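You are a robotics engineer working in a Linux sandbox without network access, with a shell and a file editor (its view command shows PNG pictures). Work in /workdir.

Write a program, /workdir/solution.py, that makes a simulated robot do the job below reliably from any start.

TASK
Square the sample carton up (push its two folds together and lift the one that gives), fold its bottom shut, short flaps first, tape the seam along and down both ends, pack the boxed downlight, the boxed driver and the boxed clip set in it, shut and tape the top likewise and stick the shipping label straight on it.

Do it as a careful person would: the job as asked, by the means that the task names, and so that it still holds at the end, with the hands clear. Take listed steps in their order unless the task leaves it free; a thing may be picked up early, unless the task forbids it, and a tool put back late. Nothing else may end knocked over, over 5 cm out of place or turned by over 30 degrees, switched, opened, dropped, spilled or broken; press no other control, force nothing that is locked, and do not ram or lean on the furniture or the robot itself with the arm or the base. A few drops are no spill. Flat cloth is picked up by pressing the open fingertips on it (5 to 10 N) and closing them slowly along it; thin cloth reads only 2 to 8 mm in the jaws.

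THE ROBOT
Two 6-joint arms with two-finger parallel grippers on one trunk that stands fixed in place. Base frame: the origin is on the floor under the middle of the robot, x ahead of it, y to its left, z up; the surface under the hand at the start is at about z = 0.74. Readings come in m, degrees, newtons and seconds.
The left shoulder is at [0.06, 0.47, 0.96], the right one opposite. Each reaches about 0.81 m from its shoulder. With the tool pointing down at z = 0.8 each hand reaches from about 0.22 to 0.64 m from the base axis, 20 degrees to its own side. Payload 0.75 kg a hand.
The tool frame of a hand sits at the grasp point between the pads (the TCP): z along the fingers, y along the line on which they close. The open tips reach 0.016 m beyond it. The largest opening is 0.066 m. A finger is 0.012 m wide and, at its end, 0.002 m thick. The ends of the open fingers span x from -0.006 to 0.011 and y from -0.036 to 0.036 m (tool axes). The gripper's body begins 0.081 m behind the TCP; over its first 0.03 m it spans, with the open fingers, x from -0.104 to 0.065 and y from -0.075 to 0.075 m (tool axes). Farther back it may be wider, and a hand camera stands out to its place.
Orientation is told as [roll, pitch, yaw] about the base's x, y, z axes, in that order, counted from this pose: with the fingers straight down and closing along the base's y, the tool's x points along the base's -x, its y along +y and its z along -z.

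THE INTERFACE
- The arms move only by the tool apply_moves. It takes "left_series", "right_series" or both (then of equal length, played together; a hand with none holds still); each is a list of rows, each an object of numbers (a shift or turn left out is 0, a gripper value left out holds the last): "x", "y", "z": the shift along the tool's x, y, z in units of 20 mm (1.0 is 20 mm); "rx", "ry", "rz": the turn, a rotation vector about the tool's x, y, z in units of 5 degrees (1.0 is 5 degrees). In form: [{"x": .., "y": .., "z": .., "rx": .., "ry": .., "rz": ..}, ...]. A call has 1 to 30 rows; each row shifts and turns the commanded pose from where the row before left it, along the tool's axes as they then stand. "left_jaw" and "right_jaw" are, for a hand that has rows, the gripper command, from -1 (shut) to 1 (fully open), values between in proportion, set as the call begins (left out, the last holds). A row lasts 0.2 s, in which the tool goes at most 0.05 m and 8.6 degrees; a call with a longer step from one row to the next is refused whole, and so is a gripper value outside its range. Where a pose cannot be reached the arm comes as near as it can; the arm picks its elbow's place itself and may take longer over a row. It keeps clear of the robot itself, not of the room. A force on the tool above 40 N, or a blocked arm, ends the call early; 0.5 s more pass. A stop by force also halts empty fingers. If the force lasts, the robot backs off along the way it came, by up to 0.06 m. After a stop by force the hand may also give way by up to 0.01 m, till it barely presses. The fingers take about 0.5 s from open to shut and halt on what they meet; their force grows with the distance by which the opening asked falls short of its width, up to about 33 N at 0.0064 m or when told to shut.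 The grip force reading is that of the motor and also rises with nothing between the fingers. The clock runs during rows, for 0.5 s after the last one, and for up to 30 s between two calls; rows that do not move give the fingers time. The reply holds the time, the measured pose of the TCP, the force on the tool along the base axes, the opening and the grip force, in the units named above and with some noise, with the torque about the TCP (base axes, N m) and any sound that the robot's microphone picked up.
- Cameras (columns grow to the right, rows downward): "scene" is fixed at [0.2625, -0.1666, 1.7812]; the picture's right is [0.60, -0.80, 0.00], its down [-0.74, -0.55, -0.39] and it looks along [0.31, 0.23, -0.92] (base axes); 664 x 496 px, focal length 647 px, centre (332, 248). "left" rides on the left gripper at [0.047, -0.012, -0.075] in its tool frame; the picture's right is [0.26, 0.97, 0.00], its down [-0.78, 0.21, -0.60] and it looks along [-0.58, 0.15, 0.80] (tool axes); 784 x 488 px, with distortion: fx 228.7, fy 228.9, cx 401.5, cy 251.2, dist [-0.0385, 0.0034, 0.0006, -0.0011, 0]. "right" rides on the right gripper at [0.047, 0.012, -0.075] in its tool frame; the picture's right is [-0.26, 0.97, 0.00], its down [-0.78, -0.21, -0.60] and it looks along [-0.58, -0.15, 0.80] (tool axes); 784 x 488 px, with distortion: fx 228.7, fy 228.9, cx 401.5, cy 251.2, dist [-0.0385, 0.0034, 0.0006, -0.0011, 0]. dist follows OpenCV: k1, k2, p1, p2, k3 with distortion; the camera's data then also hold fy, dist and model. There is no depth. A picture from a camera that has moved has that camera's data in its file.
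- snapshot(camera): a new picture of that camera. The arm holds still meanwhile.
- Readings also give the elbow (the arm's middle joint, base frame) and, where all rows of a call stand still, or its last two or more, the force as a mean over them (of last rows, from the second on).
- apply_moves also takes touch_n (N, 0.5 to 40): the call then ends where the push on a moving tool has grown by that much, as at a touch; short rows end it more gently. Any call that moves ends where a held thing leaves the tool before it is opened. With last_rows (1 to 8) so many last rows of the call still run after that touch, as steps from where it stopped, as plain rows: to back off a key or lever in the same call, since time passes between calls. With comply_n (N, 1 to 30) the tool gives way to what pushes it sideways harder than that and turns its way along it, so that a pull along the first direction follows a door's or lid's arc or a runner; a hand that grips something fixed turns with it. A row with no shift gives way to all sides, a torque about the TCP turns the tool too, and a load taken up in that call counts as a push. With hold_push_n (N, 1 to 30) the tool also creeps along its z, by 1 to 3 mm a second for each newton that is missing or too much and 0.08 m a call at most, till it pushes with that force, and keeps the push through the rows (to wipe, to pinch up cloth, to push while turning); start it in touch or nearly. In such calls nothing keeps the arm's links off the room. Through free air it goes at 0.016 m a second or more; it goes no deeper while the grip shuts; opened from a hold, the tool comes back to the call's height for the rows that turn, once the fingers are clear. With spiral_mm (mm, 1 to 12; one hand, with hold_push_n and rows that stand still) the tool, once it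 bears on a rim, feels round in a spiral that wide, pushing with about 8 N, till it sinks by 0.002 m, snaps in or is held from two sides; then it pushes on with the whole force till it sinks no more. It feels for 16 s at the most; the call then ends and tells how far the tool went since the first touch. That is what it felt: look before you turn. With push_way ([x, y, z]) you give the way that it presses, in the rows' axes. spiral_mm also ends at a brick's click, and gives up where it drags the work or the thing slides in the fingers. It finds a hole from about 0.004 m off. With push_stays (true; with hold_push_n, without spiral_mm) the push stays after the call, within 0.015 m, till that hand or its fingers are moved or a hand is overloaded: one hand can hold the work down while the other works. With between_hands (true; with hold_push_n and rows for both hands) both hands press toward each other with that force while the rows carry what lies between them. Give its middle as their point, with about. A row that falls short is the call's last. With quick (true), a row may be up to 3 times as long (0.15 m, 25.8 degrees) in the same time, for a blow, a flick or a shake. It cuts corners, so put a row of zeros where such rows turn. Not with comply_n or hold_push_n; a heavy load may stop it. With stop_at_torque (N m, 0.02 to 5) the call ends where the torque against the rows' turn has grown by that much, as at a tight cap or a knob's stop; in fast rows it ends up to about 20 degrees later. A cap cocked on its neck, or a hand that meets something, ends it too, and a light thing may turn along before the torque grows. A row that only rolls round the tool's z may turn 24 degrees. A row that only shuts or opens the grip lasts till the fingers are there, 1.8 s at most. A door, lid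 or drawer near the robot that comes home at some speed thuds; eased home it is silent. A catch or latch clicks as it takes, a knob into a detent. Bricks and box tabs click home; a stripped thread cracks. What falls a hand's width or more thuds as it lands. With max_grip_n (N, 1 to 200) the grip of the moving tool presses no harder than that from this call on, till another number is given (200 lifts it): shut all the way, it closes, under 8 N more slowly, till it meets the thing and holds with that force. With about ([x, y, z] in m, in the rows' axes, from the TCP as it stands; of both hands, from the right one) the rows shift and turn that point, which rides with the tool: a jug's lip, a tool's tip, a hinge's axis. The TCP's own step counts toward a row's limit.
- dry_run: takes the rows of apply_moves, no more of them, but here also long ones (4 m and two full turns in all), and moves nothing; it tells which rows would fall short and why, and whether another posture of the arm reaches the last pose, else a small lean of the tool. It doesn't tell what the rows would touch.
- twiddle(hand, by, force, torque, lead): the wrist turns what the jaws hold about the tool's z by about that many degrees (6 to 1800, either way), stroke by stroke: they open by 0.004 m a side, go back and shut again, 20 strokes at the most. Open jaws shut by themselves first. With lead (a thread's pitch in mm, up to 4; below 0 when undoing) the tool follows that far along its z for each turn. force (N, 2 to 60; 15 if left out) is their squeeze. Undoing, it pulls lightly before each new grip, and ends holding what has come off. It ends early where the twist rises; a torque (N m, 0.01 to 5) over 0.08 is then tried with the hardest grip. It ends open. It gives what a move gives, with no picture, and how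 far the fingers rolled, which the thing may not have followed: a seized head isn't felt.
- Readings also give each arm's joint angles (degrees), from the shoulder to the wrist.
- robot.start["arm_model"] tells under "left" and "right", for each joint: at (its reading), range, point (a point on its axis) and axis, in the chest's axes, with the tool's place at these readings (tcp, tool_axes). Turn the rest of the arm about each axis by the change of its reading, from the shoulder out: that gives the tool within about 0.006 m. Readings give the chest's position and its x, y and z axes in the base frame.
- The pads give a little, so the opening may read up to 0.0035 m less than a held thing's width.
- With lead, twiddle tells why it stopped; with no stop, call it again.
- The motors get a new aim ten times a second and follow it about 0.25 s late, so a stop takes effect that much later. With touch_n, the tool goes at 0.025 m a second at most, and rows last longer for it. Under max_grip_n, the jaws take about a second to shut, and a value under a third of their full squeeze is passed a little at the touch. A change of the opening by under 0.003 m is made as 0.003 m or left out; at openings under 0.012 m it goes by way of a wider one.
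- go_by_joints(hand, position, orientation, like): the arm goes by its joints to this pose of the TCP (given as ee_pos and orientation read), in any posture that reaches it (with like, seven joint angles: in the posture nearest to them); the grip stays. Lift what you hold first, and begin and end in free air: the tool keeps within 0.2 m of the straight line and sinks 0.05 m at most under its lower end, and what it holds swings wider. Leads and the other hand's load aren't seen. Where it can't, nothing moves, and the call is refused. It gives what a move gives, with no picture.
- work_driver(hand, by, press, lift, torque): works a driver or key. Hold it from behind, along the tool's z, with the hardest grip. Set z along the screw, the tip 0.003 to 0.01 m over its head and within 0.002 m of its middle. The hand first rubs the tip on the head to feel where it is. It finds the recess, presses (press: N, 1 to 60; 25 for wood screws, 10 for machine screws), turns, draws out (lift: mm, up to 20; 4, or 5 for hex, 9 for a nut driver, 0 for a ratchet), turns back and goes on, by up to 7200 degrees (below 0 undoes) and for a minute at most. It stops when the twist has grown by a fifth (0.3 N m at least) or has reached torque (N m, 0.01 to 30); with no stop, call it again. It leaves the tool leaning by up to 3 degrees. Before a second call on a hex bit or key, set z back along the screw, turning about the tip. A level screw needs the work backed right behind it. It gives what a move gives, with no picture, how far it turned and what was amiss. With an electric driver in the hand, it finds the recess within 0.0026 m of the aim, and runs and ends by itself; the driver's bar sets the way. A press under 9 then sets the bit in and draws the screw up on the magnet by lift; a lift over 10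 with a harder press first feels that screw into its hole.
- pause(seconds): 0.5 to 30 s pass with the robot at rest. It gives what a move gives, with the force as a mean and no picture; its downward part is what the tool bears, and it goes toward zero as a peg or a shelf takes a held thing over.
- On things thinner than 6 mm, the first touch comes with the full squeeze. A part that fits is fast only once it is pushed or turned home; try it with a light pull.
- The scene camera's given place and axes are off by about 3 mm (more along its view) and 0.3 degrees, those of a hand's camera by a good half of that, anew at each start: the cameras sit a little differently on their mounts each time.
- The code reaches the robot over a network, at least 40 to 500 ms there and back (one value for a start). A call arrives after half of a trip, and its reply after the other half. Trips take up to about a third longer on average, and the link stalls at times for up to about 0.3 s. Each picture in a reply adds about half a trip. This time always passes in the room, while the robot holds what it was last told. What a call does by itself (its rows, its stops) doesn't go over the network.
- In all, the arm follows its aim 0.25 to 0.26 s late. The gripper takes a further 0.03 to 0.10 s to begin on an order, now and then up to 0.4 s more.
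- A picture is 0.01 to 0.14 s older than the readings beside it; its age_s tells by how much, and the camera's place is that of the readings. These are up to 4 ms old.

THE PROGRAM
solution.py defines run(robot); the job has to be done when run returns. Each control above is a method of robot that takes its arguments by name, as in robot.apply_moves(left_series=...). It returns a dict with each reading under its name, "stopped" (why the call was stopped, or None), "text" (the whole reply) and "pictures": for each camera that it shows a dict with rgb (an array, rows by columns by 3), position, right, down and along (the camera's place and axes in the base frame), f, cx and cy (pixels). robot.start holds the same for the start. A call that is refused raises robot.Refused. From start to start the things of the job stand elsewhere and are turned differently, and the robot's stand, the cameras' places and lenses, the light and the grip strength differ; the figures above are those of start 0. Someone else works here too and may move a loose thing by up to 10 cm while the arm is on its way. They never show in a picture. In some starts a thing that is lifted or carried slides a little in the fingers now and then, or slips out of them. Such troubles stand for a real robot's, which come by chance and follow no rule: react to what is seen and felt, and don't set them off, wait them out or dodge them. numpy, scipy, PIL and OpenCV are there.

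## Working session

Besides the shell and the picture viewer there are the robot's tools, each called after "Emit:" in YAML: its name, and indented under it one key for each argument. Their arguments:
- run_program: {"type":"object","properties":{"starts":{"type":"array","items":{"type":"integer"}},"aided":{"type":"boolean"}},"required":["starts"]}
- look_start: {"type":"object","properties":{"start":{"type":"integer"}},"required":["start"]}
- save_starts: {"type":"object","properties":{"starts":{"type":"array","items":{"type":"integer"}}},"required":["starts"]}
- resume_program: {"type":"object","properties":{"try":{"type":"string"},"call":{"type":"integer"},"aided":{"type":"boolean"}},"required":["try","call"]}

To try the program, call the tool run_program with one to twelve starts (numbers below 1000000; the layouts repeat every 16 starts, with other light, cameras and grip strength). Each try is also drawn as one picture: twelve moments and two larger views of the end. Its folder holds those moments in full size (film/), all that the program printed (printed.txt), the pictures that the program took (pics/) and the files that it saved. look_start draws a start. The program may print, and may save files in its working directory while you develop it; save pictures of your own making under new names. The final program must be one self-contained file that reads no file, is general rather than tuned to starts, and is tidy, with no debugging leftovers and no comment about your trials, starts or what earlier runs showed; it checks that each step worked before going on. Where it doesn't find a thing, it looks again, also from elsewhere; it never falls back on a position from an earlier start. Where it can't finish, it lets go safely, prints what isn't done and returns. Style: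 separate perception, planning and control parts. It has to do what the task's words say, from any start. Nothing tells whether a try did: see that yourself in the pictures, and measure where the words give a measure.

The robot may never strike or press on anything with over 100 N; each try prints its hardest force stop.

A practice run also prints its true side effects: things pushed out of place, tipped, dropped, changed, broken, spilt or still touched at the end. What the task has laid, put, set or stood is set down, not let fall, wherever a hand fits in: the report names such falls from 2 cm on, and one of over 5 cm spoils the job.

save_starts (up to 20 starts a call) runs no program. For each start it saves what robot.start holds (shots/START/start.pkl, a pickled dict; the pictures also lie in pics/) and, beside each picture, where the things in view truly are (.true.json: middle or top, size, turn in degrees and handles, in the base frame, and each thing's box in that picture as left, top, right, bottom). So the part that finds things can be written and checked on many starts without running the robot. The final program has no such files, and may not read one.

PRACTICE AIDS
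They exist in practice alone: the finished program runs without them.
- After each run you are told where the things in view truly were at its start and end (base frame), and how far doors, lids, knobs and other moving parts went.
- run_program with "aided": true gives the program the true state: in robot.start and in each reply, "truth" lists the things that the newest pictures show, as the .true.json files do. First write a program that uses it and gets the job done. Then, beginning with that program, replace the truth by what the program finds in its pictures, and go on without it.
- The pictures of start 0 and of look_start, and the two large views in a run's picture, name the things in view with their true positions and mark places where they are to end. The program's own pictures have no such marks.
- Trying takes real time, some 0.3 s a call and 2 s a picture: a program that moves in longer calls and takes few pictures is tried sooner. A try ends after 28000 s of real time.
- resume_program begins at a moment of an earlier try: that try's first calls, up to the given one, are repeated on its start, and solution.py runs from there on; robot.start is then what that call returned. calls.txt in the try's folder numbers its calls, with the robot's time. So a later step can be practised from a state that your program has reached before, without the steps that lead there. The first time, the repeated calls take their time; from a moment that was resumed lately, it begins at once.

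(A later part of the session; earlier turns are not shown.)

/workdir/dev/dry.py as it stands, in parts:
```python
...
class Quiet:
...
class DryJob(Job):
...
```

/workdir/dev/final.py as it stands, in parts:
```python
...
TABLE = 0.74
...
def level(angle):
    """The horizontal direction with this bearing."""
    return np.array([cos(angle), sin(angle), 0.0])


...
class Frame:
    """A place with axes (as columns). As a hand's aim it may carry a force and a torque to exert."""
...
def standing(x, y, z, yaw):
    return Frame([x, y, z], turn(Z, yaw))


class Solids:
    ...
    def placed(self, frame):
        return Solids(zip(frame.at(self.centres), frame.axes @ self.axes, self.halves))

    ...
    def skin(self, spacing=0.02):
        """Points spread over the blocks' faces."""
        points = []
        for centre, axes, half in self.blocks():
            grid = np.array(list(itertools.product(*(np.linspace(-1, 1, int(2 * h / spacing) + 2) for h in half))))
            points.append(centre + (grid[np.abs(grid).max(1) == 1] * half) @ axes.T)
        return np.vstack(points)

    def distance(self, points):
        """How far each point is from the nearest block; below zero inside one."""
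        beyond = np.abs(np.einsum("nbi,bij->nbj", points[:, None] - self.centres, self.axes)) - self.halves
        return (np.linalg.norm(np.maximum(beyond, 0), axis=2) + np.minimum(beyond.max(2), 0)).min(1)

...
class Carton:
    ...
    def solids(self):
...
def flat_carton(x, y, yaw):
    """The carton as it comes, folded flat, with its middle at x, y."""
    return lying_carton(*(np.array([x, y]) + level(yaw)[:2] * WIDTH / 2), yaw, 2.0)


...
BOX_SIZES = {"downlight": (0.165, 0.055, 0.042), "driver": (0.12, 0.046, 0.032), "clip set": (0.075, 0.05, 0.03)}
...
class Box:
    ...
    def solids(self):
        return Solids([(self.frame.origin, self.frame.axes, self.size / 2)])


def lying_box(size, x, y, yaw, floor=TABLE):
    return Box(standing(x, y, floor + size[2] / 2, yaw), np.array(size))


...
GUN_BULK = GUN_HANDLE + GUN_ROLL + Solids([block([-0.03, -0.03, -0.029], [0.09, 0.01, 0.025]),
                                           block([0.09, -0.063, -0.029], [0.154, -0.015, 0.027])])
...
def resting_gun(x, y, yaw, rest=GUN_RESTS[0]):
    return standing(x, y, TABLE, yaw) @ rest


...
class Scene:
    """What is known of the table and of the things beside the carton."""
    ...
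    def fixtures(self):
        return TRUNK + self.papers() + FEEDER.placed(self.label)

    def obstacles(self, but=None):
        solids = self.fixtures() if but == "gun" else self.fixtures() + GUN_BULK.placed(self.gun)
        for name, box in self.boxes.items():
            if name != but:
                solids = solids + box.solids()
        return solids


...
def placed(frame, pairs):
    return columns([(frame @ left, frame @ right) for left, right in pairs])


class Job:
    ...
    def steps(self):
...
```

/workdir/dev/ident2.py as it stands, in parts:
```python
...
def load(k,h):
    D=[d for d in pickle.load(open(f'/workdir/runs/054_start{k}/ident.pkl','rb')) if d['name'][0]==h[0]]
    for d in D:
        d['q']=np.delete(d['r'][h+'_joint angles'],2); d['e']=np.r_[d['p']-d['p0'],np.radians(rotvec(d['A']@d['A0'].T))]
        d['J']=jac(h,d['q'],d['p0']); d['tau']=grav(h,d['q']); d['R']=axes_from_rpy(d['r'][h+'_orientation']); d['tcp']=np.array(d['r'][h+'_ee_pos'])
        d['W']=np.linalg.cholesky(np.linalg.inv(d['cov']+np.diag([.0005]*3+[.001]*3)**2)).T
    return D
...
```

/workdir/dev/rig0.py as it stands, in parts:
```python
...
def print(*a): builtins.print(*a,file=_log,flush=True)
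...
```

View /workdir/pics/m2.png

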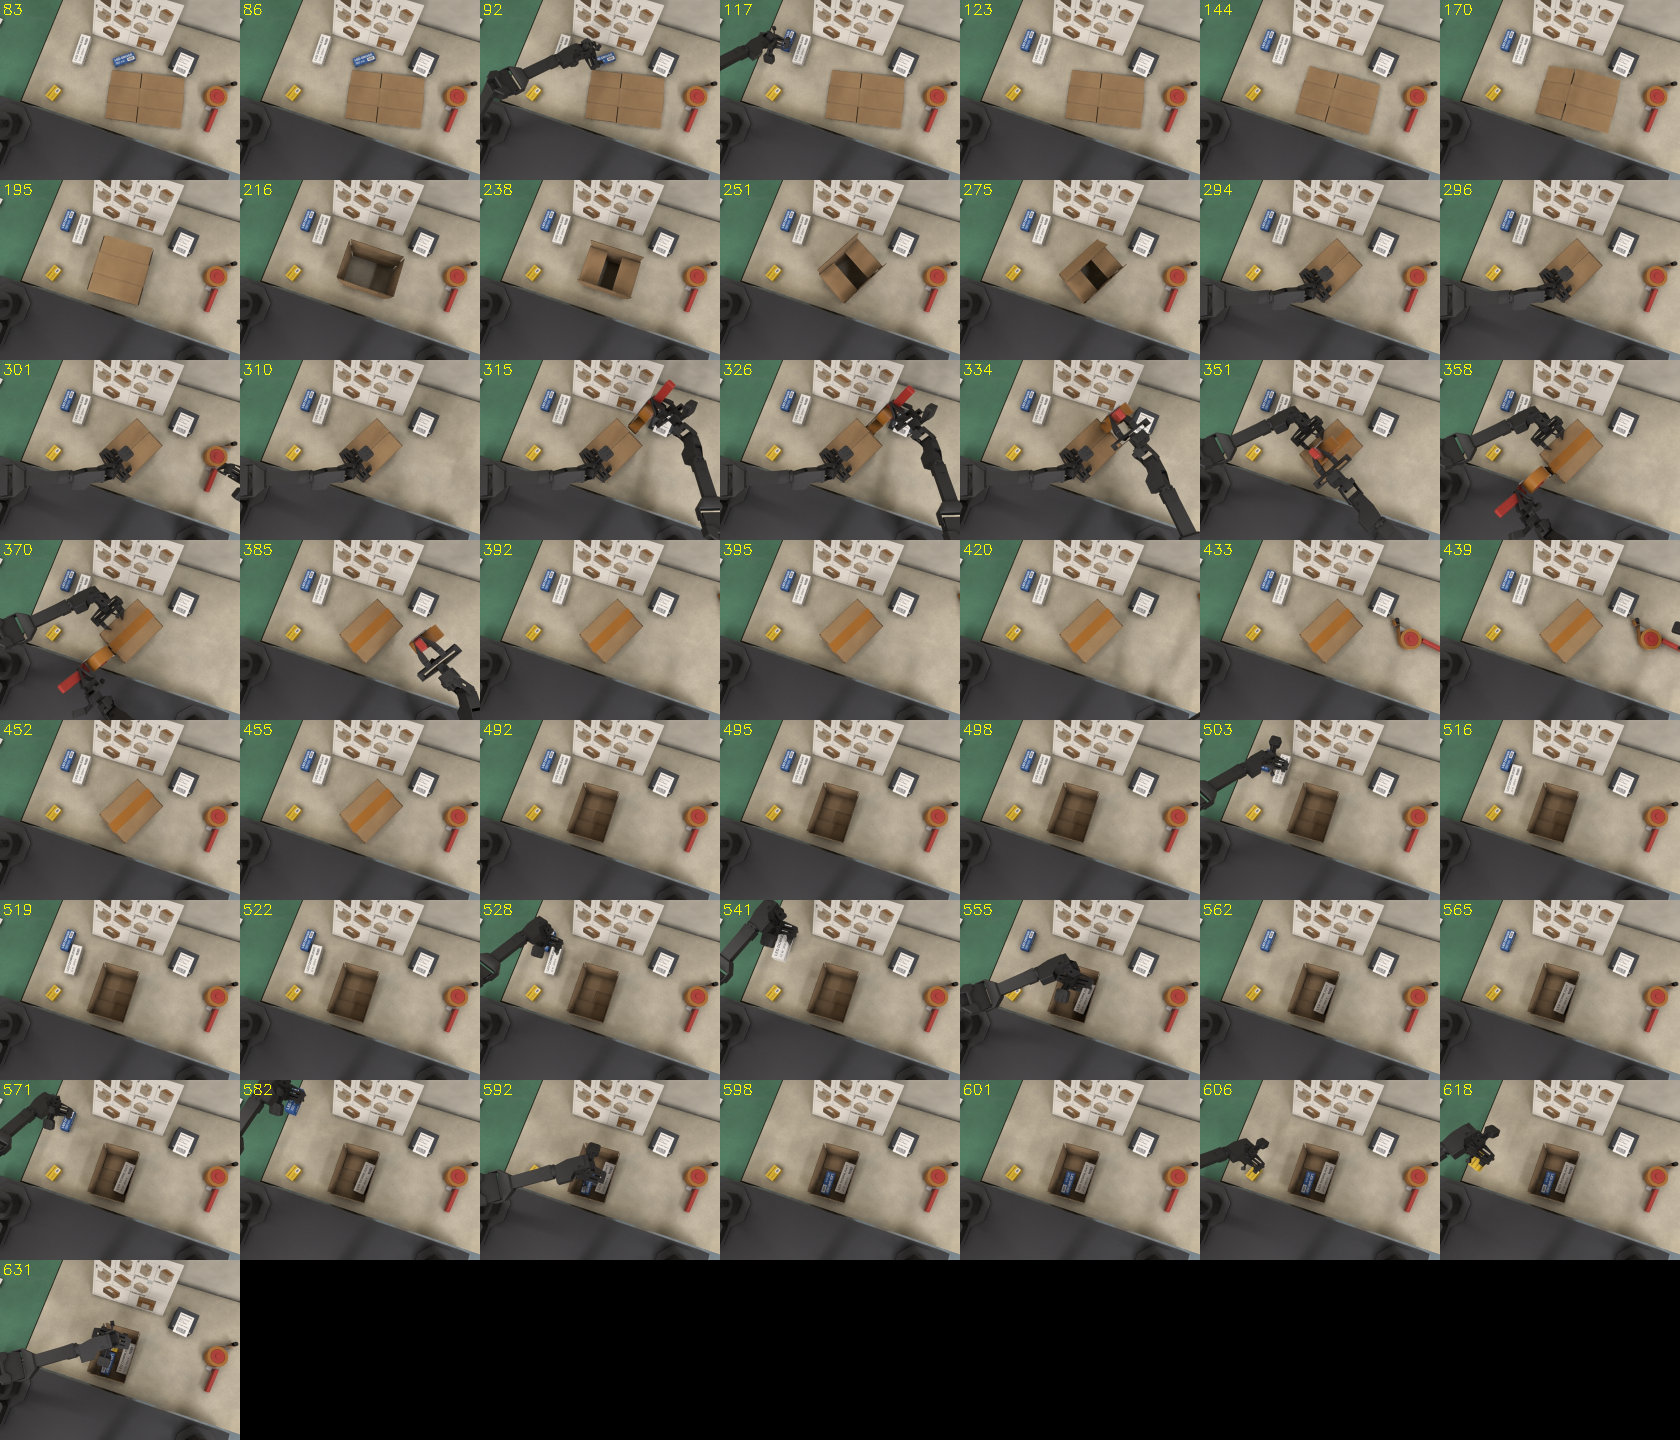

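View /workdir/pics/m.png

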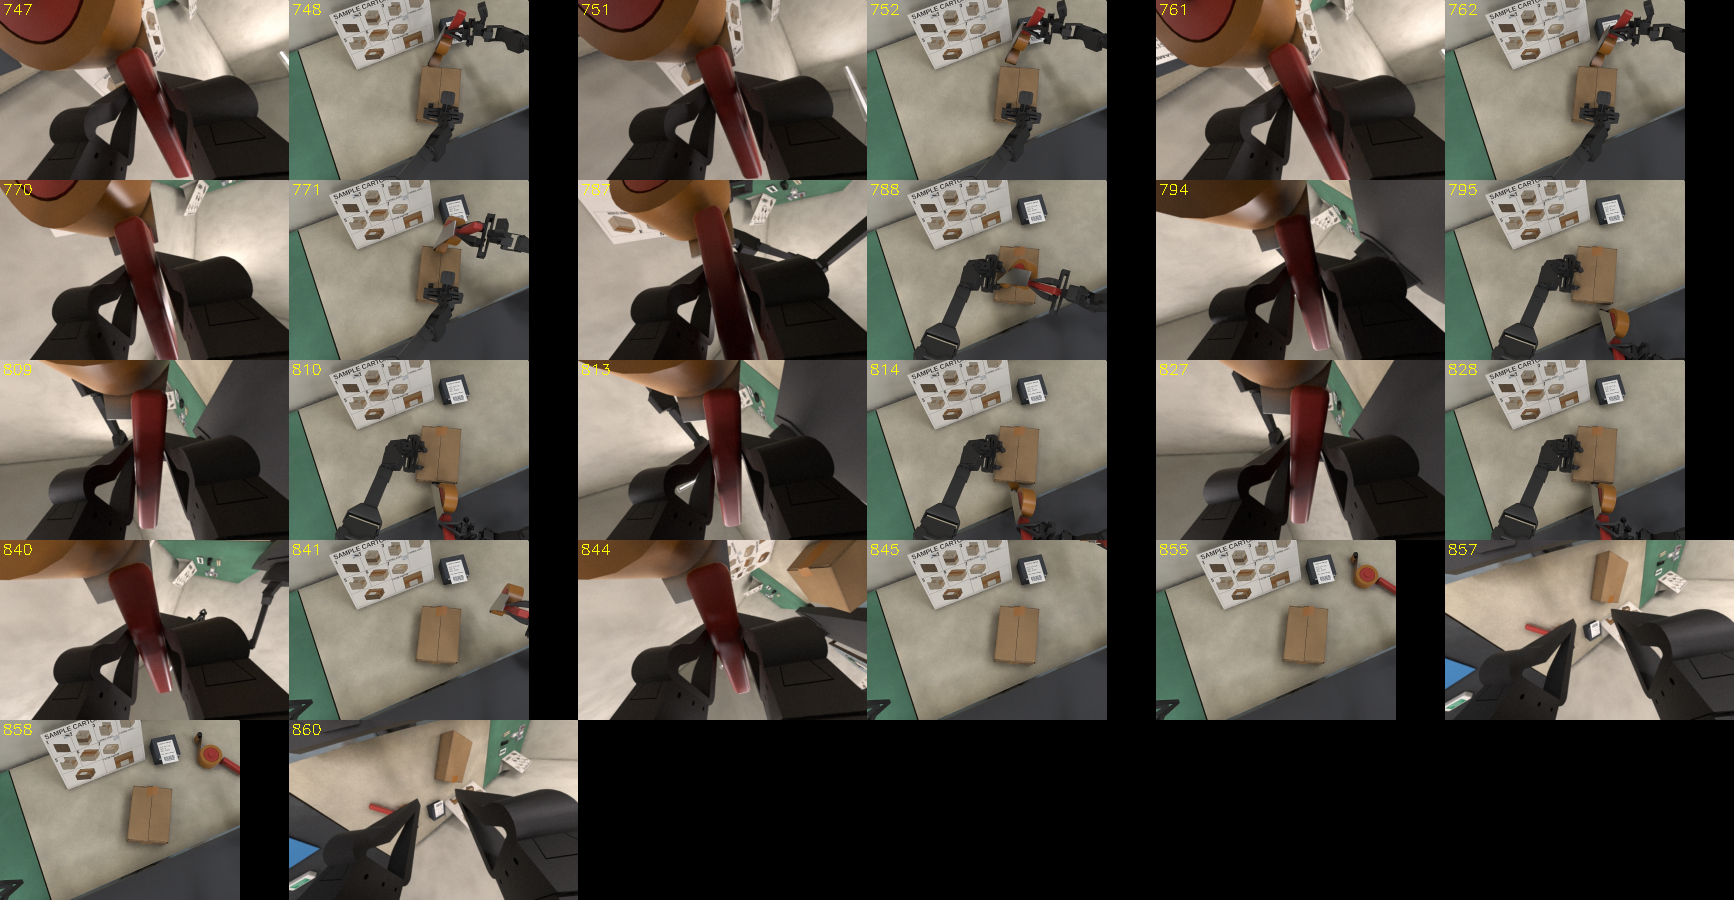

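```bash
cd /workdir; cp solution.py dev/final_105.py; ls -t dev/*.py dev/*.sh | head -60 | tr '\n' ' '; echo; cat dev/dryall.sh; cat dev/dry.py
```

```text
dev/final_105.py dev/scenes.py dev/tops.py dev/ends.py dev/final.py dev/prog.py dev/t_over.py dev/t_label.py dev/t_slide.py dev/dry_more.py dev/dry.py dev/t_lost.py dev/t_hang6.py dev/t_hang5.py dev/t_hang4.py dev/t_hang3.py dev/t_hang2.py dev/v_hang.py dev/t_boxes.py dev/tl.sh dev/harness.py dev/t_hang.py dev/pic.py dev/off.py dev/t_seam.py dev/seams.py dev/l.sh dev/stub.py dev/dryall.sh dev/final_090.py dev/pair.py dev/walls.py dev/lastpics.py dev/glog.sh dev/ed.py dev/t_find.py dev/t_sag.py dev/logs.sh dev/t_cal.py dev/build.py dev/ident3.py dev/ident2.py dev/ident.py dev/fitcore.py dev/boxpnp.py dev/rig0.py dev/t1.py dev/kin.py dev/st3.py dev/st2.py dev/layouts.py dev/search_tape.py dev/out.sh dev/cmodel.py dev/cam.py dev/mont.py dev/base.py 
#!/bin/bash
cd /workdir; (./py dev/dry.py 0,1,2,3,4,5,6,7 > /tmp/d1.txt 2>&1 &  ./py dev/dry.py 8,9,10,11,12,13,14,15 > /tmp/d2.txt 2>&1; wait); cat /tmp/d1.txt /tmp/d2.txt | grep -E "FAIL|Error|File" | cut -c1-330;  cat /tmp/d1.txt /tmp/d2.txt | grep -oE "[a-zA-Z]+( [a-z]+)* -?[0-9]+ \([a-z_]+" | awk '{k=$0; sub(/ -?[0-9]+ /," ",k); v=$(NF-1); if(!(k in m)||v<m[k])m[k]=v; n[k]++} END{for(k in m)print k")",m[k],"x"n[k]}' | sort | tr '\n' ';'
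"""Runs the job with a perfect robot and expected states: checks reach, joint limits and clearance on the 16 layouts."""
import sys; sys.path.insert(0,'/workdir/dev')
from prog import *
import prog,json,glob,pickle,cmodel,traceback,time
np.set_printoptions(suppress=True,linewidth=220,precision=2)
class Quiet:
    def __getattr__(s,n): return lambda *a,**k:None
    def log(s,*a): s.__dict__.setdefault('lines',[]).append(' '.join(map(str,a)))
def layout(k):
    T=json.load(open('/workdir/dev/layouts.json'))[str(k)]; c=T['sample carton']; yaw=c['yaw']+180
    flat=np.r_[np.array(c['centre'][:2])-level(yaw)[:2]*0.085,yaw]
    g=T['red tape gun']; l=T['shipping label']; f=T['leaflet']; front={0:.28,12:.28,6:.23,15:.23}.get(k,.18)+0.008
    return flat,Scene(front,{7:.4,6:.45}.get(k,.5),standing(*f['centre'][:2],TABLE,f['yaw']+90)@Frame([-0.092,0,0]),standing(*l['centre'],l['yaw']+90),resting_gun(*g['centre'][:2],g['yaw']),{n:lying_box(BOX_SIZES[n],*T['boxed '+n]['centre'][:2],T['boxed '+n]['yaw']) for n in BOX_SIZES})
SHUT=hand_solids(0.0).skin(0.015)
class DryRig(Rig):
    def __init__(s):
        s.calibration=Calibration(); s.heard=[]; s.at_rest=True; s.time=0; r={}
        for h in HANDS:
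            t=Posture(h,PARKED).tcp; r.update({h+'_ee_pos':t.origin,h+'_orientation':Rotation.from_matrix(t.axes@DOWN).as_euler('xyz',degrees=True),h+'_joint angles':np.insert(PARKED,2,0),h+'_opening':WIDEST,h+'_wrist_force':ZERO,h+'_ft_torque':ZERO})
        s.arms={h:Arm(h,s.calibration,r) for h in HANDS}; s.left,s.right=s.arms.values(); s.worst={}; s.holding={}
    def call(s,name,**k):
        for a in s.arms.values():
            a.joints=a.planned
            if a.hand+'_jaw' in k: a.opening=(k[a.hand+'_jaw']+1)/2*WIDEST
        s.time+=k.get('seconds',0.5)+0.2*len(k.get('left_series',k.get('right_series',[])))
        return {'stopped':None}
    def grip(s,hand,opening,force=200):
        a=s.arms[hand]; a.opening=opening; s.holding.pop(hand,None)
        if opening<0.01:
            tip=(a.tcp@FINGERTIP).origin[None]; sc=s.job.scene
            for n,b in sc.boxes.items():
                if b.solids().distance(tip)[0]<0.003: a.opening=b.size[1]; s.holding[hand]=n
            if GUN_HANDLE.placed(sc.gun).distance(tip)[0]<0.012: a.opening=0.019; s.holding[hand]='gun'
            if hand not in s.holding and a.opening==0: a.opening=0.002
        return a.opening
    def look(s,c): return None
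    def look_around(s,*h): return [None]
    def note(s,key,value,limit):
        if value<limit and value<s.worst.get(key,(9,))[0]: s.worst[key]=(value,[f.name+':%d'%f.lineno for f in traceback.extract_stack() if f.filename.endswith('prog.py') and f.name not in('move','settle')][-1])
    def move(s,speed=0.15,settle=False,jaws=None,**paths):
        arms=[s.arms[h] for h in paths]; dense=densify([[a.aim]+list(paths[a.hand]) for a in arms],0.02); sc=s.job.scene
        C={a.hand:a.course(f) for a,f in zip(arms,dense)}
        for i in range(len(dense[0])):
            q={h:C[h][i] if h in C else s.arms[h].planned for h in HANDS}; op={h:(jaws or {}).get(h,s.arms[h].opening) for h in HANDS}
            sk={h:Posture(h,q[h]).tcp.at(OPEN_HAND if op[h]>0.03 else SHUT) for h in HANDS}
            for h in C:
                s.note(h[0]+' joint',joint_margin(q[h])/1000,0.004); s.note(h[0]+' sing',abs(q[h][4])/1000,0.006)
                body=sk[h][(OPEN_HAND if op[h]>0.03 else SHUT)[:,2]<-0.025]; s.note(h[0]+' table',body[:,2].min()-TABLE,0.008)
                s.note(h[0]+' fixt',sc.fixtures().distance(body).min(),0.012)
                tip=(Posture(h,q[h]).tcp@FINGERTIP).origin[None]
                for n,S in [('gun',GUN_BULK.placed(sc.gun))]+[(n,b.solids()) for n,b in sc.boxes.items()]:
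                    if s.holding.get(h)!=n and n not in s.holding.values() and not (op[h]>0.03 and S.distance(tip)[0]<0.05): s.note(h[0]+' '+n,S.distance(sk[h]).min(),0.006)
                if s.watch_carton: s.note(h[0]+' carton',s.job.carton.solids().distance(body).min(),0.004)
            s.held(q,sk,op)
            if norm(sk['left'][0]-sk['right'][0])<0.45: s.note('hands',arm_solids('left',q['left'],op['left']).distance(sk['right']).min(),0.015)
        Rig.move(s,speed,False,jaws,**paths)
class DryJob(Job):
    def __init__(s,k):
        s.rig=DryRig(); s.rig.job=s; s.rig.watch_carton=False; s.left,s.right=s.rig.left,s.rig.right; s.flat,s.scene=layout(k); s.carton=flat_carton(*s.flat); s.expected=[]; s.gun_home=None; s.gun_start=s.scene.gun; s.extra_init()
    def extra_init(s): pass
    def learn_arms(s): pass
    def see_flat_carton(s): return np.r_[s.carton.frame.origin[:2],s.carton.frame.yaw]
    def see_carton(s): s.carton,s.expected=(s.expected+[s.carton])[0],[]
    def persist(s,step,*a): return step()
    def see_box(s,name,*a,**k): return s.scene.boxes[name]
    def transfer(s,hand,name,grip,spot): s.notes.append('%s:%s'%(hand[0],name[:3])); Job.transfer(s,hand,name,grip,spot)
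    def approach(s,*a,**k):
        s.rig.watch_carton=True; Job.approach(s,*a,**k); s.rig.watch_carton=False
exec(open('/workdir/dev/dry_more.py').read())
if __name__=='__main__':
    only=sys.argv[2].split(',') if len(sys.argv)>2 else None
    for k in (range(16) if len(sys.argv)<2 or sys.argv[1]=='all' else map(int,sys.argv[1].split(','))):
        prog.DEV=Quiet(); job=DryJob(k); job.notes=[]; out=''; t0=time.time()
        for words,step in job.steps():
            job.rig.worst={}; prog.DEV.lines=[]
            try: step()
            except Trouble as e: out+='\n    FAIL %s: %s %s %s'%(words,e,[f.name+':%d'%f.lineno for f in traceback.extract_tb(e.__traceback__)][1:4],prog.DEV.lines[-2:]); break
            finally:
                if job.rig.worst and (only is None or any(o in words for o in only)): out+='\n    '+words+': '+', '.join('%s %.0f (%s)'%(n,v*1000,w) for n,(v,w) in job.rig.worst.items())
        print(k,'work',job.work*1000,' '.join(job.notes),'%.0fs/%.0fs'%(job.rig.time,time.time()-t0),out)
```

```bash
cd /workdir; cat dev/dry_more.py | head -60; ./py - <<'E'
import json,numpy as np
L=json.load(open('/workdir/dev/layouts.json'))
print(list(L['0']))
for k in range(16):
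    T=L[str(k)]; f=lambda n:'%4.0f %4.0f %4.0f'%(T[n]['centre'][0]*1000,T[n]['centre'][1]*1000,T[n]['yaw'])
    print('%2d'%k,' | '.join(f(n) for n in ('sample carton','red tape gun','shipping label','leaflet','boxed downlight','boxed driver','boxed clip set')))
E
```

```text
import os
GUN_SKIN=GUN_BULK.skin(0.015); HANG=eval(os.environ.get('HANG','[(-6,1,0),(0,9,5),(0,12,-20)]'))
def see_held_gun(s,*a):
    r,d,p=HANG[min(s.pries,2)]; G=GUN_GRIP.origin
    s.hang=np.array([0.007*s.pries,0,0,r,d,p]); s.right.tool=gun_as_tool(s.hang)
def see_gun(s,*a): s.pries=0; return s.scene.gun
def tape_wall(s,end,torque):
    F=s.carton.frame; s.see_held_gun(); s.rig.move(right=[F@on_wall(end,WALL_STARTS[end],gap=0.006),F@on_wall(end,WALL_STARTS[end],14,4.5)]+[F@on_wall(end,z,17,4.5) for z in WALL_RUNS[end]]+[F@on_wall(end,WALL_RUNS[end][-1],3,gap=0.012)]); s.pries+=1
if os.environ.get('SLOPE'): WALL_SLOPES[NEAR_END]=float(os.environ['SLOPE'])
DryJob.seat_gun=lambda s:None
DryJob.see_held_gun,DryJob.see_gun,DryJob.tape_wall=see_held_gun,see_gun,tape_wall
def held(s,q,sk,op):
    if s.holding.get('right')=='gun' and s.right.weight and s.right.tool is not FINGERTIP:
        sc=s.job.scene; P=(Posture('right',q['right']).tcp@s.right.tool@Frame(-ROLLER)).at(GUN_SKIN)
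        s.note('G fixt',sc.obstacles(but='gun').distance(P).min(),0.012); s.note('G left',arm_solids('left',q['left'],op['left']).distance(P).min(),0.015)
        if norm(P.mean(0)[:2]-s.job.carton.frame.origin[:2])>0.36 or 1: s.note('r carton',s.job.carton.solids().distance(sk['right']).min(),0.01)
DryRig.held=held
_pack=Job.put_in
def put_in(s,name,*p):
    s.rig.watch_carton=True; _ap=s.approach; s.approach=lambda *a,**k:Job.approach(s,*a,**k); _pack(s,name,*p); s.carton.inside=name; s.rig.watch_carton=False; del s.approach
DryJob.put_in=put_in
prog.seen_inside=lambda views,carton,name:1.0*(getattr(carton,'inside',None)==name)
FROM=os.environ.get('SKIP')
if FROM: DryJob.return_gun=lambda s:None; DryJob.tape_seam=lambda s:(s.rig.move(left=[s.left.aim.pushing().shifted(0.06*Z)]),s.park('left'))
DryJob.see_label=lambda s,near,*a:near
prog.fit_held_label=lambda views,held,droops,screen:held
_lab=Job.lay_label
def lay_label(s):
    s.rig.watch_carton=True; s.approach=lambda *a,**k:Job.approach(s,*a,**k); _lab(s); s.rig.watch_carton=False; del s.approach; s.notes+=[l for l in prog.DEV.lines if 'label grip' in l]
DryJob.lay_label=lay_label
if os.environ.get('LABEL'):
    def only_label(s):
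        s.work=choose_work_place(s.scene); s.scene.boxes={}; s.carton=upright_carton(*s.work,SEAM,90,[90]*4,True)
    DryJob.steps=lambda s:[('',lambda:only_label(s)),('label',s.lay_label),('press',s.press_label)]
_held=held
def held2(s,q,sk,op):
    _held(s,q,sk,op)
    for h in HANDS:
        a=s.arms[h]
        if a.load in BOX_SIZES:
            sc=s.job.scene; F=Posture(h,q[h]).tcp@FINGERTIP@s.job.box_grip.inverse(); P=Box(F,sc.boxes[a.load].size).solids().skin(0.02)
            if F.origin[2]>TABLE+0.065: s.note('B '+'near',sc.obstacles(but=a.load).distance(P).min(),0.035)
DryRig.held=held2

def see_seam(s):
    s.see_carton()
    for hand,end in (("right",FAR_END),("left",NEAR_END)):
        P=plan_end_views(s.carton,end); s.rig.watch_carton=True; n=len(s.tour(hand,P)); s.rig.watch_carton=False; s.rig.note('views '+hand,n/1000,0.002)
    s.seen=getattr(s,'seen',0)+1
    return [[],[TOP],[FAR_END,TOP,NEAR_END],[]][s.seen%3 if os.environ.get('AGAIN') else 0]
DryJob.see_seam=see_seam
DryJob.see_carton=lambda s,views=None:setattr(s,'carton',(s.expected+[s.carton])[0]) or setattr(s,'expected',[])
['boxed downlight', 'sample carton inside', 'boxed driver', 'boxed clip set', 'shipping label', 'sample carton back bottom flap', 'sample carton back wall', 'sample carton front bottom flap', 'sample carton left bottom flap', 'sample carton left wall', 'sample carton back top flap', 'sample carton front top flap', 'sample carton left top flap', 'red tape gun', 'sample carton', 'leaflet', 'sample carton right bottom flap', 'sample carton right wall', 'sample carton right top flap', 'label feeder']
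 0  475   81  -90 |  499 -357    5 |  710 -204  -90 |  864  156  -90 |  659  420  134 |  390  306 -177 |  688  228  -43
 1  471   14 -125 |  451 -434   -6 |  686 -228  -74 |  756  128  -89 |  456  383  -96 |  340  224   52 |  237  282 -101
 2  375  -19  -90 |  399 -457    5 |  610 -304  -90 |  764   56  -90 |  459  278 -105 |  582  -21   45 |  221  209  -92
 3  375  -19  -90 |  399 -457    5 |  610 -304  -90 |  764   56  -90 |  511  307  -18 |  406  170  120 |  256  273  -83
 4  394  -26  -96 |  456 -438    6 |  584 -246  -89 |  730   47  -91 |  493  248  -69 |  589   53   93 |  275  230  177
 5  375  131  -90 |  399 -307    5 |  610 -154  -90 |  764  206  -90 |  588  186 -106 |  493  364   97 |  281  358   -4
 6  425  -69  -90 |  449 -507    5 |  660 -354  -90 |  814    6  -90 |  558  236  100 |  455  196  -94 |  348  267 -172
 7  407 -105  -85 |  374 -590   13 |  670 -392  -99 |  739  -26  -94 |  489  127   63 |  293  184  -12 |  301   83  -99
 8  391  -49  -79 |  489 -484   -8 |  628 -265  -97 |  764   56  -90 |  553  284    2 |  575   43  -52 |  278  346  -19
 9  375  -19  -90 |  399 -457    5 |  610 -304  -90 |  764   56  -90 |  545  195 -158 |  396  333 -171 |  391  218   64
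10  474  -17  -97 |  516 -476   30 |  635 -247 -100 |  764   56  -90 |  457  318 -152 |  287  178  -74 |  296  343   62
11  378    9 -102 |  428 -428  -16 |  660 -255  -91 |  727  136  -86 |  495  324  -60 |  305  422    6 |  321  292  -37
12  427 -102  -88 |  540 -461   -9 |  713 -280  -70 |  842   84  -89 |  651  137   67 |  413  124   97 |  547  334   90
13  350  -73 -103 |  482 -422   10 |  723 -276 -102 |  751   37  -95 |  545  239   69 |  356  312   36 |  263  189 -166
14  413  -25  -68 |  371 -417    6 |  680 -275 -115 |  764   56  -90 |  536  162   -4 |  610   44 -107 |  585  306 -115
15  441   66  -95 |  443 -366    8 |  705 -274 -112 |  816   97  -89 |  574  360   77 |  454  290  -92 |  341  255  166
```

```bash
cd /workdir; cat dev/src/42_plan_room.py; sed -n '/def learn_arms/,/def pick_box/p' dev/src/60_job.py | grep -v "#dev"
```

```text
# ======================================================================================
# Planning: room on the table, and grips on the boxes
# ======================================================================================

OPEN_HAND, SHUT_HAND = (hand_solids(opening).skin(0.015) for opening in (WIDEST, 0.0))
TRUNK = Solids([block([-0.2, -0.7, 0.0], [0.17, 0.7, 0.835])]
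               + [part for hand in HANDS for part in disc(*shoulder(hand)[:2], 0.11, 0.8, 1.0)])


@dataclass
class Scene:
    """What is known of the table and of the things beside the carton."""
    front: float
    left: float
    leaflet: Frame
    label: Frame
    gun: Frame
    boxes: dict

    def papers(self):
        return LEAFLET.placed(self.leaflet) + LABEL.placed(self.label)

    def fixtures(self):
        return TRUNK + self.papers() + FEEDER.placed(self.label)

    def obstacles(self, but=None):
        solids = self.fixtures() if but == "gun" else self.fixtures() + GUN_BULK.placed(self.gun)
        for name, box in self.boxes.items():
            if name != but:
                solids = solids + box.solids()
        return solids


def choose_work_place(scene):
    """Where both arms can work on the upright carton, clear of the table's edge and of the way to the label."""
    return np.array([max(0.385, scene.front + 0.13), np.clip(scene.label.at(-0.15 * X)[1] + 0.165, -0.04, 0.02)])


def choose_flat_place(scene, work):
    """Where the flat carton is to lie, with room for a hand between its right fold and the tape gun."""
    gun = GUN_BULK.placed(scene.gun)
    for y in np.arange(-0.09, 0.1, 0.01):
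        place = np.array([work[0], y, 90.0])
        skin = flat_carton(*place).solids().skin(0.04)
        fold = np.array([[work[0], y - (LENGTH + WIDTH) / 2, TABLE + 0.03]])
        if gun.distance(fold)[0] > 0.065 and (gun + scene.fixtures()).distance(skin).min() > 0.015:
            break
    return place


def plan_slides(body, start, goal, obstacles, asides):
    """Courses of places (x, y, yaw) on which a flat thing slides to its goal, those that touch least first."""
    def course(aside, turned):
        via = np.r_[(start[:2] + goal[:2]) / 2 + aside, start[2] + turned * (goal[2] - start[2])]
        return [*np.linspace(start, via, 6)[1:], *np.linspace(via, goal, 6)[1:]]

    def merit(choice):
        room = [obstacles.distance(standing(*p[:2], 0, p[2]).at(skin)).min() for p in course(*choice)]
        return np.minimum(room, 0.015).sum() - 0.02 * norm(choice[0]) - 0.001 * abs(choice[1] - 0.5)

    skin, choices = body.skin(0.04), itertools.product(itertools.product(*asides), (0.5, 0.0, 1.0))
    return [course(*choice) for choice in sorted(choices, key=merit, reverse=True)]


def plan_flat_slide(scene, start, goal):
    return plan_slides(flat_carton(0, 0, 0).solids(), start, goal, scene.obstacles(), ((0, -0.03), (0, 0.03, 0.06)))[0]


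def pressing_flat(place, up, force):
    """Both hands' fingertips on the flat carton, near its folds."""
    frame = standing(*place[:2], TABLE + 0.012 + up, place[2] - 90)
    return [frame @ Frame(spot, turn(X, lean) @ DOWN, -force * Z)
            for spot, lean in (([-0.045, 0.175, 0], -6), ([0.0, -0.11, 0], 0))]


def choose_packing_place(scene):
    """Where the left hand reaches all of the open carton's floor."""
    return np.array([max(0.36, scene.front + 0.09), 0.03])


def work_zone(scene, flat_places):
    """The space low over the table that the carton and the left hand need."""
    work, packing = choose_work_place(scene), choose_packing_place(scene)
    blocks = disc(*work, 0.19, TABLE, TABLE + 0.1)
    blocks += [(np.r_[place[:2], TABLE], turn(Z, place[2]), [0.215, 0.145, 0.1]) for place in flat_places]
    for (x, y), wide, far in ((packing, 0.15, 0.13), (packing, 0.04, 0.26), (flat_places[-1][:2], 0.05, 0.35)):
        blocks.append(block([x - wide, y, TABLE], [x + wide, y + far, TABLE + 0.1]))
    blocks.append((np.r_[work, TABLE] + 0.15 * level(SEAM - 90), turn(Z, SEAM - 90), [0.15, 0.045, 0.1]))
    return Solids(blocks)


def box_grip(size, back, pitch=0.0, roll=0.0, skew=0.0, along=0.0):
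    """A frame for the fingertips in a box's own frame. The hand leans toward +x by the pitch."""
    axes = turn(Z, skew) @ turn(X, roll) @ turn(Y, pitch) @ turn(Z, 180 * back) @ DOWN
    height = max(size[2] - 0.024, 0.005 + WIDEST / 2 * abs(sin(roll)) + 0.007 * abs(sin(pitch)))
    centred = -math.tan(math.radians(roll)) * (height - size[2] * 0.65)
    return Frame([along * size[0] - 0.008 * sin(pitch), centred, height - size[2] / 2], axes)


def grip_choices(size):
    """Grips on a box that leave the open fingers some room, the plainest first."""
    choices = itertools.product((False, True), (0, 15, -15, 30, -30, 42, -42), (0, 10, -10, 20, -20),
                                (0, 12, -12, 24, -24), (0, 0.15, -0.15, 0.3, -0.3))
    for back, pitch, roll, skew, along in sorted(choices, key=lambda c: np.abs(c[1:]) @ [1, 3, 2, 150]):
        span = (size[1] * cos(roll) + 0.014 * abs(sin(skew))) / cos(skew) + (size[2] - 0.01) * abs(sin(roll))
        if span < WIDEST - 0.004:
            yield box_grip(size, back, pitch, roll, skew, along)


def hover_over(tips):
    return tips.shifted(0.035 * Z - 0.05 * tips.axes[:, 2])


def within_reach(hand, tips, margin=3.0):
    """Whether the hand can put its fingertips there with its wrist bent the usual way."""
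    solutions = joint_solutions(hand, tips @ FINGERTIP.inverse())
    return bool(solutions) and joint_margin(solutions[0]) > margin and solutions[0][4] > 10


def can_work_at(hand, tips, obstacles):
    """Whether the open hand can come down to these fingertips without touching anything else."""
    if not (within_reach(hand, tips) and within_reach(hand, hover_over(tips))):
        return False
    skin = (tips @ FINGERTIP.inverse()).at(OPEN_HAND)
    return skin[:, 2].min() > TABLE + 0.001 and obstacles.distance(skin).min() > 0.005


def storage_places(scene, name, zone):
    """Handy places for a box outside the work zone with room for fingers beside it, the nearest first."""
    box, obstacles = scene.boxes[name], scene.obstacles(but=name)
    spots = itertools.product(np.arange(0.24, 0.62, 0.02), np.arange(0.22, 0.47, 0.02), (0, 150, 120, 90, 30))
    for x, y, yaw in sorted(spots, key=lambda s: norm(box.frame.origin[:2] - s[:2]) + 0.0005 * abs(wrap(s[2], 180))):
        spot = lying_box(box.size, x, y, box.frame.yaw + wrap(yaw - box.frame.yaw, 180))
        skin = spot.solids().skin(0.03)
        if (skin[:, 0].min() > scene.front + 0.015 and skin[:, 1].max() < scene.left - 0.012
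                and zone.distance(skin).min() > 0.008 and obstacles.distance(skin).min() > 0.03
                and is_handy(scene, name, spot)):
            yield spot


def plan_transfer(hand, box, spots, obstacles):
    """A grip with which the hand can take the box, and the first of the spots where it can then set it."""
    grips = (grip for grip in grip_choices(box.size) if can_work_at(hand, box.frame @ grip, obstacles))
    grips = list(itertools.islice(grips, 6))
    for spot in itertools.islice(spots, 40) if grips else ():
        for grip in grips:
            end = spot.frame @ aligned(grip)
            if can_work_at(hand, end, obstacles) and can_carry(
                    hand, carrying(hand, hover_over(box.frame @ grip), hover_over(end), box.size, grip)):
                return grip, spot
    return None


def aligned(grip):
    """A grip as it is once the jaws have closed and have turned the box square to themselves."""
    across = grip.axes[:, 1] * math.copysign(1, grip.axes[1, 1])
    return Frame(grip.origin * [1, 0, 1], spin(np.degrees(cross(across, Y))) @ grip.axes)


def plan_drawing_in(box, obstacles):
    """For a box too far off to grip: one finger of the open left hand on its top, and where to draw it."""
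    toward = unit((shoulder("left") - box.frame.origin) * [1, 1, 0])
    for lean, back in itertools.product((10, 15, 20, 25), (0, 180)):
        axes = turn(Z, bearing(toward) - 90) @ turn(X, -lean) @ turn(Z, back) @ DOWN
        finger = box.frame.at(Z * box.size[2] / 2)
        tips = Frame(finger + WIDEST / 2 * (toward * cos(lean) - Z * sin(lean)), axes, -7 * Z)
        if can_work_at("left", tips, obstacles):
            return tips, 0.07 * toward
    return None


def carrying(hand, start, end, size, grip):
    """A straight path for the fingertips, on which the hand turns the way round that its joints allow.
    The box in its grip may tilt meanwhile, and is raised by as much as it then dips."""
    ends = [joint_solutions(hand, tips @ FINGERTIP.inverse()) for tips in (start, end)]
    if not all(ends):
        return [start, end]
    shares, corners = np.linspace(0, 1, 9), grip.local(CORNERS * size / 2)
    path = [Frame(start.blend(end, share).origin, Posture(hand, ends[0][0] + share * (ends[1][0] - ends[0][0])).tcp.axes)
            for share in shares]
    lows = np.array([tips.at(corners)[:, 2].min() for tips in path])
    return [tips.shifted(Z * max(0.0, dip)) for tips, dip in zip(path, np.interp(shares, (0, 1), lows[[0, -1]]) - lows)]


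def can_carry(hand, path, margin=3.0):
    """Whether the fingertips can follow a path without running a joint into its stop."""
    path = [tips @ FINGERTIP.inverse() for tips in path]
    try:
        trace(hand, joint_solutions(hand, path[0])[0], densify([path], 0.05, 12)[0], margin)
    except OutOfReach:
        return False
    return True
    def learn_arms(self):
        """Finds out where the hands truly are from many views of the flat carton, and finds the things."""
        rig = self.rig
        views = [rig.look("scene")]
        for hand in HANDS:
            rig.swing(hand, PARKED)
        views += rig.look_around()
        rig.calibration.learn_tints(views)
        place = guess_flat_carton([rig.calibration.correct(view) for view in views])
        for hand in HANDS:
            views += self.tour(hand, calibration_tour(hand, np.r_[place[:2], TABLE]))
        place, shares = calibrate(rig.calibration, views, place)
        if sorted(shares)[3] < 0.55:
            raise Trouble("the views of the carton do not agree")
        self.carton = flat_carton(*place)
        left, right = (np.array([0.45, y, TABLE]) for y in (0.25, -0.35))
        self.scene = Scene(*find_table(views), self.search("label", find_label, right, views),
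                           self.search("tape gun", find_gun, right, views), {})
        for name in BOX_SIZES:
            self.scene.boxes[name] = self.search(name, partial(find_box, name=name, papers=self.scene.papers()), left, views)
        self.gun_start = self.scene.gun

    # ---- making room

    def make_room(self):
        """Sets the boxes aside and slides the flat carton to where both arms can open it."""
        views = self.rig.look_around()
        for name in BOX_SIZES:
            self.see_box(name, views)
        self.work = choose_work_place(self.scene)
        start, goal = self.see_flat_carton(), choose_flat_place(self.scene, self.work)
        zone = work_zone(self.scene, [start, (start + goal) / 2, goal])
        astray = [name for name, box in self.scene.boxes.items()
                  if zone.distance(box.solids().skin()).min() < 0 or not is_handy(self.scene, name, box)]
        while astray:
            moved = next((name for name in astray if self.set_aside(name, zone)), None)
            if moved:
                astray.remove(moved)
            elif not any(self.hand_over(name) or self.draw_in(name) for name in astray):
                raise Trouble(f"the {astray[0]} cannot be set aside")
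        self.park("left")
        start = self.see_flat_carton()
        if norm((start - goal) / [0.012, 0.015, 5]) > 1:
            self.slide_flat_carton(start, goal)
            if norm((self.see_flat_carton() - goal) / [0.025, 0.03, 10]) > 1:
                raise Trouble("the flat carton has not slid to its place")

    def set_aside(self, name, zone):
        """Sets a box outside the zone with the left hand, if that can be done."""
        obstacles = self.scene.obstacles(but=name)
        if not self.carton.lies:
            obstacles = obstacles + self.carton.solids()
        plan = plan_transfer("left", self.scene.boxes[name], storage_places(self.scene, name, zone), obstacles)
        if plan:
            self.transfer("left", name, *plan)
        return plan is not None

    def hand_over(self, name):
        """Has the right hand lay a box on the flat carton for the left one, if that can be done."""
        box, (x, y, _) = self.scene.boxes[name], self.carton.ground.at([-0.02, 0.0, 0.0])
        spots = [lying_box(box.size, x, y, box.frame.yaw + turned, TABLE + 0.011) for turned in (0, 30, -30, 60, -60)]
        plan = plan_transfer("right", box, spots, self.scene.obstacles(but=name)) if box.floor < TABLE + 0.005 else None
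        if plan:
            self.park("left")
            self.transfer("right", name, *plan)
            self.park("right")
        return plan is not None

    def draw_in(self, name):
        """Draws a far box nearer with a fingertip on its top, if that can be done."""
        rig, box = self.rig, self.scene.boxes[name]
        plan = plan_drawing_in(box, self.scene.obstacles(but=name))
        if plan:
            tips, pull = plan
            self.approach("left", [hover_over(tips).pushing(), tips], WIDEST)
            if norm(self.see_box(name, rig.look_around("left")).frame.origin - box.frame.origin) > 0.01:
                raise Trouble(f"the {name} has been moved")
            rig.move(left=[tips.shifted(0.008 * Z).pushing()], settle=True)
            tips = tips.shifted(-Z * rig.press(-Z, left=tips)["left"])
            rig.move(left=[tips.shifted(pull)], speed=0.03)
            rig.move(left=[hover_over(tips.shifted(pull)).pushing()])
            self.scene.boxes[name] = Box(box.frame.shifted(pull), box.size)
            if norm(self.see_box(name, rig.look_around("left")).frame.origin - box.frame.origin) < 0.01:
                raise Trouble(f"the {name} does not come nearer")
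        return plan is not None

    def transfer(self, hand, name, grip, spot):
        self.pick_box(hand, name, grip)
        self.set_down(hand, spot)
        if norm(self.see_box(name, self.rig.look_around(hand)).frame.origin - spot.frame.origin) > 0.025:
            raise Trouble(f"the {name} does not lie where it was set")

    def pick_box(self, hand, name, grip):
```

```bash
cd /workdir; cat > dev/dryrand.py <<'E'
"""The dry job on made-up layouts that are spread like the sixteen."""
from dry import *
import dry
def made_up(k):
    rng=np.random.default_rng(k); U=rng.uniform
    while True:
        dx,dy=(0,0) if rng.random()<0.5 else (rng.choice([0,0,.05,.1]),rng.choice([-.1,-.05,0,.05,.1,.15]))
        J=lambda *r:np.array([U(*x) for x in r])*(rng.random()<0.8)
        c=np.array([.375+dx,-.019+dy,-90])+J((-.04,.1),(-.09,.06),(-35,25)); g=np.array([.399+dx,-.457+dy,5])+J((-.03,.11),(-.04,.05),(-22,25))
        l=np.array([.61+dx,-.304+dy,-90])+J((-.04,.11),(-.03,.08),(-25,22)); f=np.array([.764+dx,.056+dy,-90])+J((-.04,.0),(-.03,.08),(-5,4))
        if l[0]>0.73 or c[0]>0.49 or g[0]>0.55: continue
        front=.18+dx+.008; left=min(.5,.5+dy); yaw=c[2]+180; flat=np.r_[c[:2]-level(yaw)[:2]*0.085,yaw]
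        sc=Scene(front,left,standing(*f[:2],TABLE,f[2]+90)@Frame([-0.092,0,0]),standing(*l[:2],0.815,l[2]+90),resting_gun(*g),{})
        F=flat_carton(*flat).solids(); sk=F.skin(0.02); G=GUN_BULK.placed(sc.gun)
        if sk[:,0].min()<front-0.02 or (G+sc.fixtures()).distance(sk).min()<0.015 or sc.fixtures().distance(G.skin(0.02)).min()<0.02: continue
        for n in BOX_SIZES:
            for _ in range(200):
                b=lying_box(BOX_SIZES[n],U(.45 if n=='downlight' else .22,.61)+dx*rng.random(),U(.12 if n=='downlight' else -.03,.36)+dy*U(.5,1),U(-180,180)); s=b.solids().skin(0.015)
                if (sc.obstacles()+F).distance(s).min()>0.02 and s[:,0].min()>front and s[:,1].max()<left: sc.boxes[n]=b; break
        if len(sc.boxes)==3: return flat,sc
dry.layout=made_up
def words_of(flat,sc):
    f=lambda F:'%.0f %.0f %.0f'%(*(F.origin[:2]*1000),F.yaw)
    return 'front %.0f flat %.0f %.0f %.0f gun %s label %s | '%(sc.front*1000,flat[0]*1000,flat[1]*1000,flat[2],f(sc.gun),f(sc.label))+' | '.join(f(b.frame) for b in sc.boxes.values())
if __name__=='__main__':
    for k in eval(sys.argv[1]):
        prog.DEV=Quiet(); job=DryJob(k); job.notes=[]; out=''; t0=time.time(); head=words_of(job.flat,job.scene)
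        for words,step in job.steps():
            job.rig.worst={}; prog.DEV.lines=[]
            try: step()
            except Exception as e: out+='\n    FAIL %d %s: %s %s %s'%(k,words,e,[f.name+':%d'%f.lineno for f in traceback.extract_tb(e.__traceback__)][1:5],head); break
            finally:
                bad={n:x for n,x in job.rig.worst.items() if x[0]<0.002 and not(n=='hands' and x[0]>0) and n not in('l carton','r carton')}
                if bad: out+='\n    NEAR %d '%k+words+': '+', '.join('%s %.0f (%s)'%(n,v*1000,w) for n,(v,w) in bad.items())
        print(k,head,'%.0fs'%(time.time()-t0),out,flush=True)
E
(timeout 560 ./py dev/dryrand.py "range(100,120)" > /tmp/r1.txt 2>&1 & timeout 560 ./py dev/dryrand.py "range(120,140)" > /tmp/r2.txt 2>&1; wait); cat /tmp/r1.txt /tmp/r2.txt | grep -c "^1"; cat /tmp/r1.txt /tmp/r2.txt | grep "FAIL\|NEAR\|Error" | cut -c1-330
```

```text
40
    FAIL 117 making room: no posture of the left arm suits the path from [ 0.38 -0.06  0.83] ['make_room:2510', 'slide_flat_carton:2593', 'approach:68', 'approach:2370'] front 188 flat 413 -240 86 gun 467 -562 -8 label 610 -404 0 | 526 282 74 | 513 85 80 | 245 78 88
    NEAR 124 squaring the carton up: l clip set 2 (overbend:2652)
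    NEAR 124 laying the label on: r sing 2 (take_label:3077)
    NEAR 130 turning the carton over: l downlight 1 (tumble:2665)
    NEAR 132 squaring the carton up: l downlight -3 (overbend:2652)
    FAIL 138 making room: no posture of the right arm suits the path from [ 0.52 -0.05  0.83] ['make_room:2510', 'slide_flat_carton:2593', 'approach:68', 'approach:2370'] front 238 flat 488 50 107 gun 510 -382 -13 label 674 -205 -16 | 537 440 166 | 306 328 -18 | 507 353 -178
```

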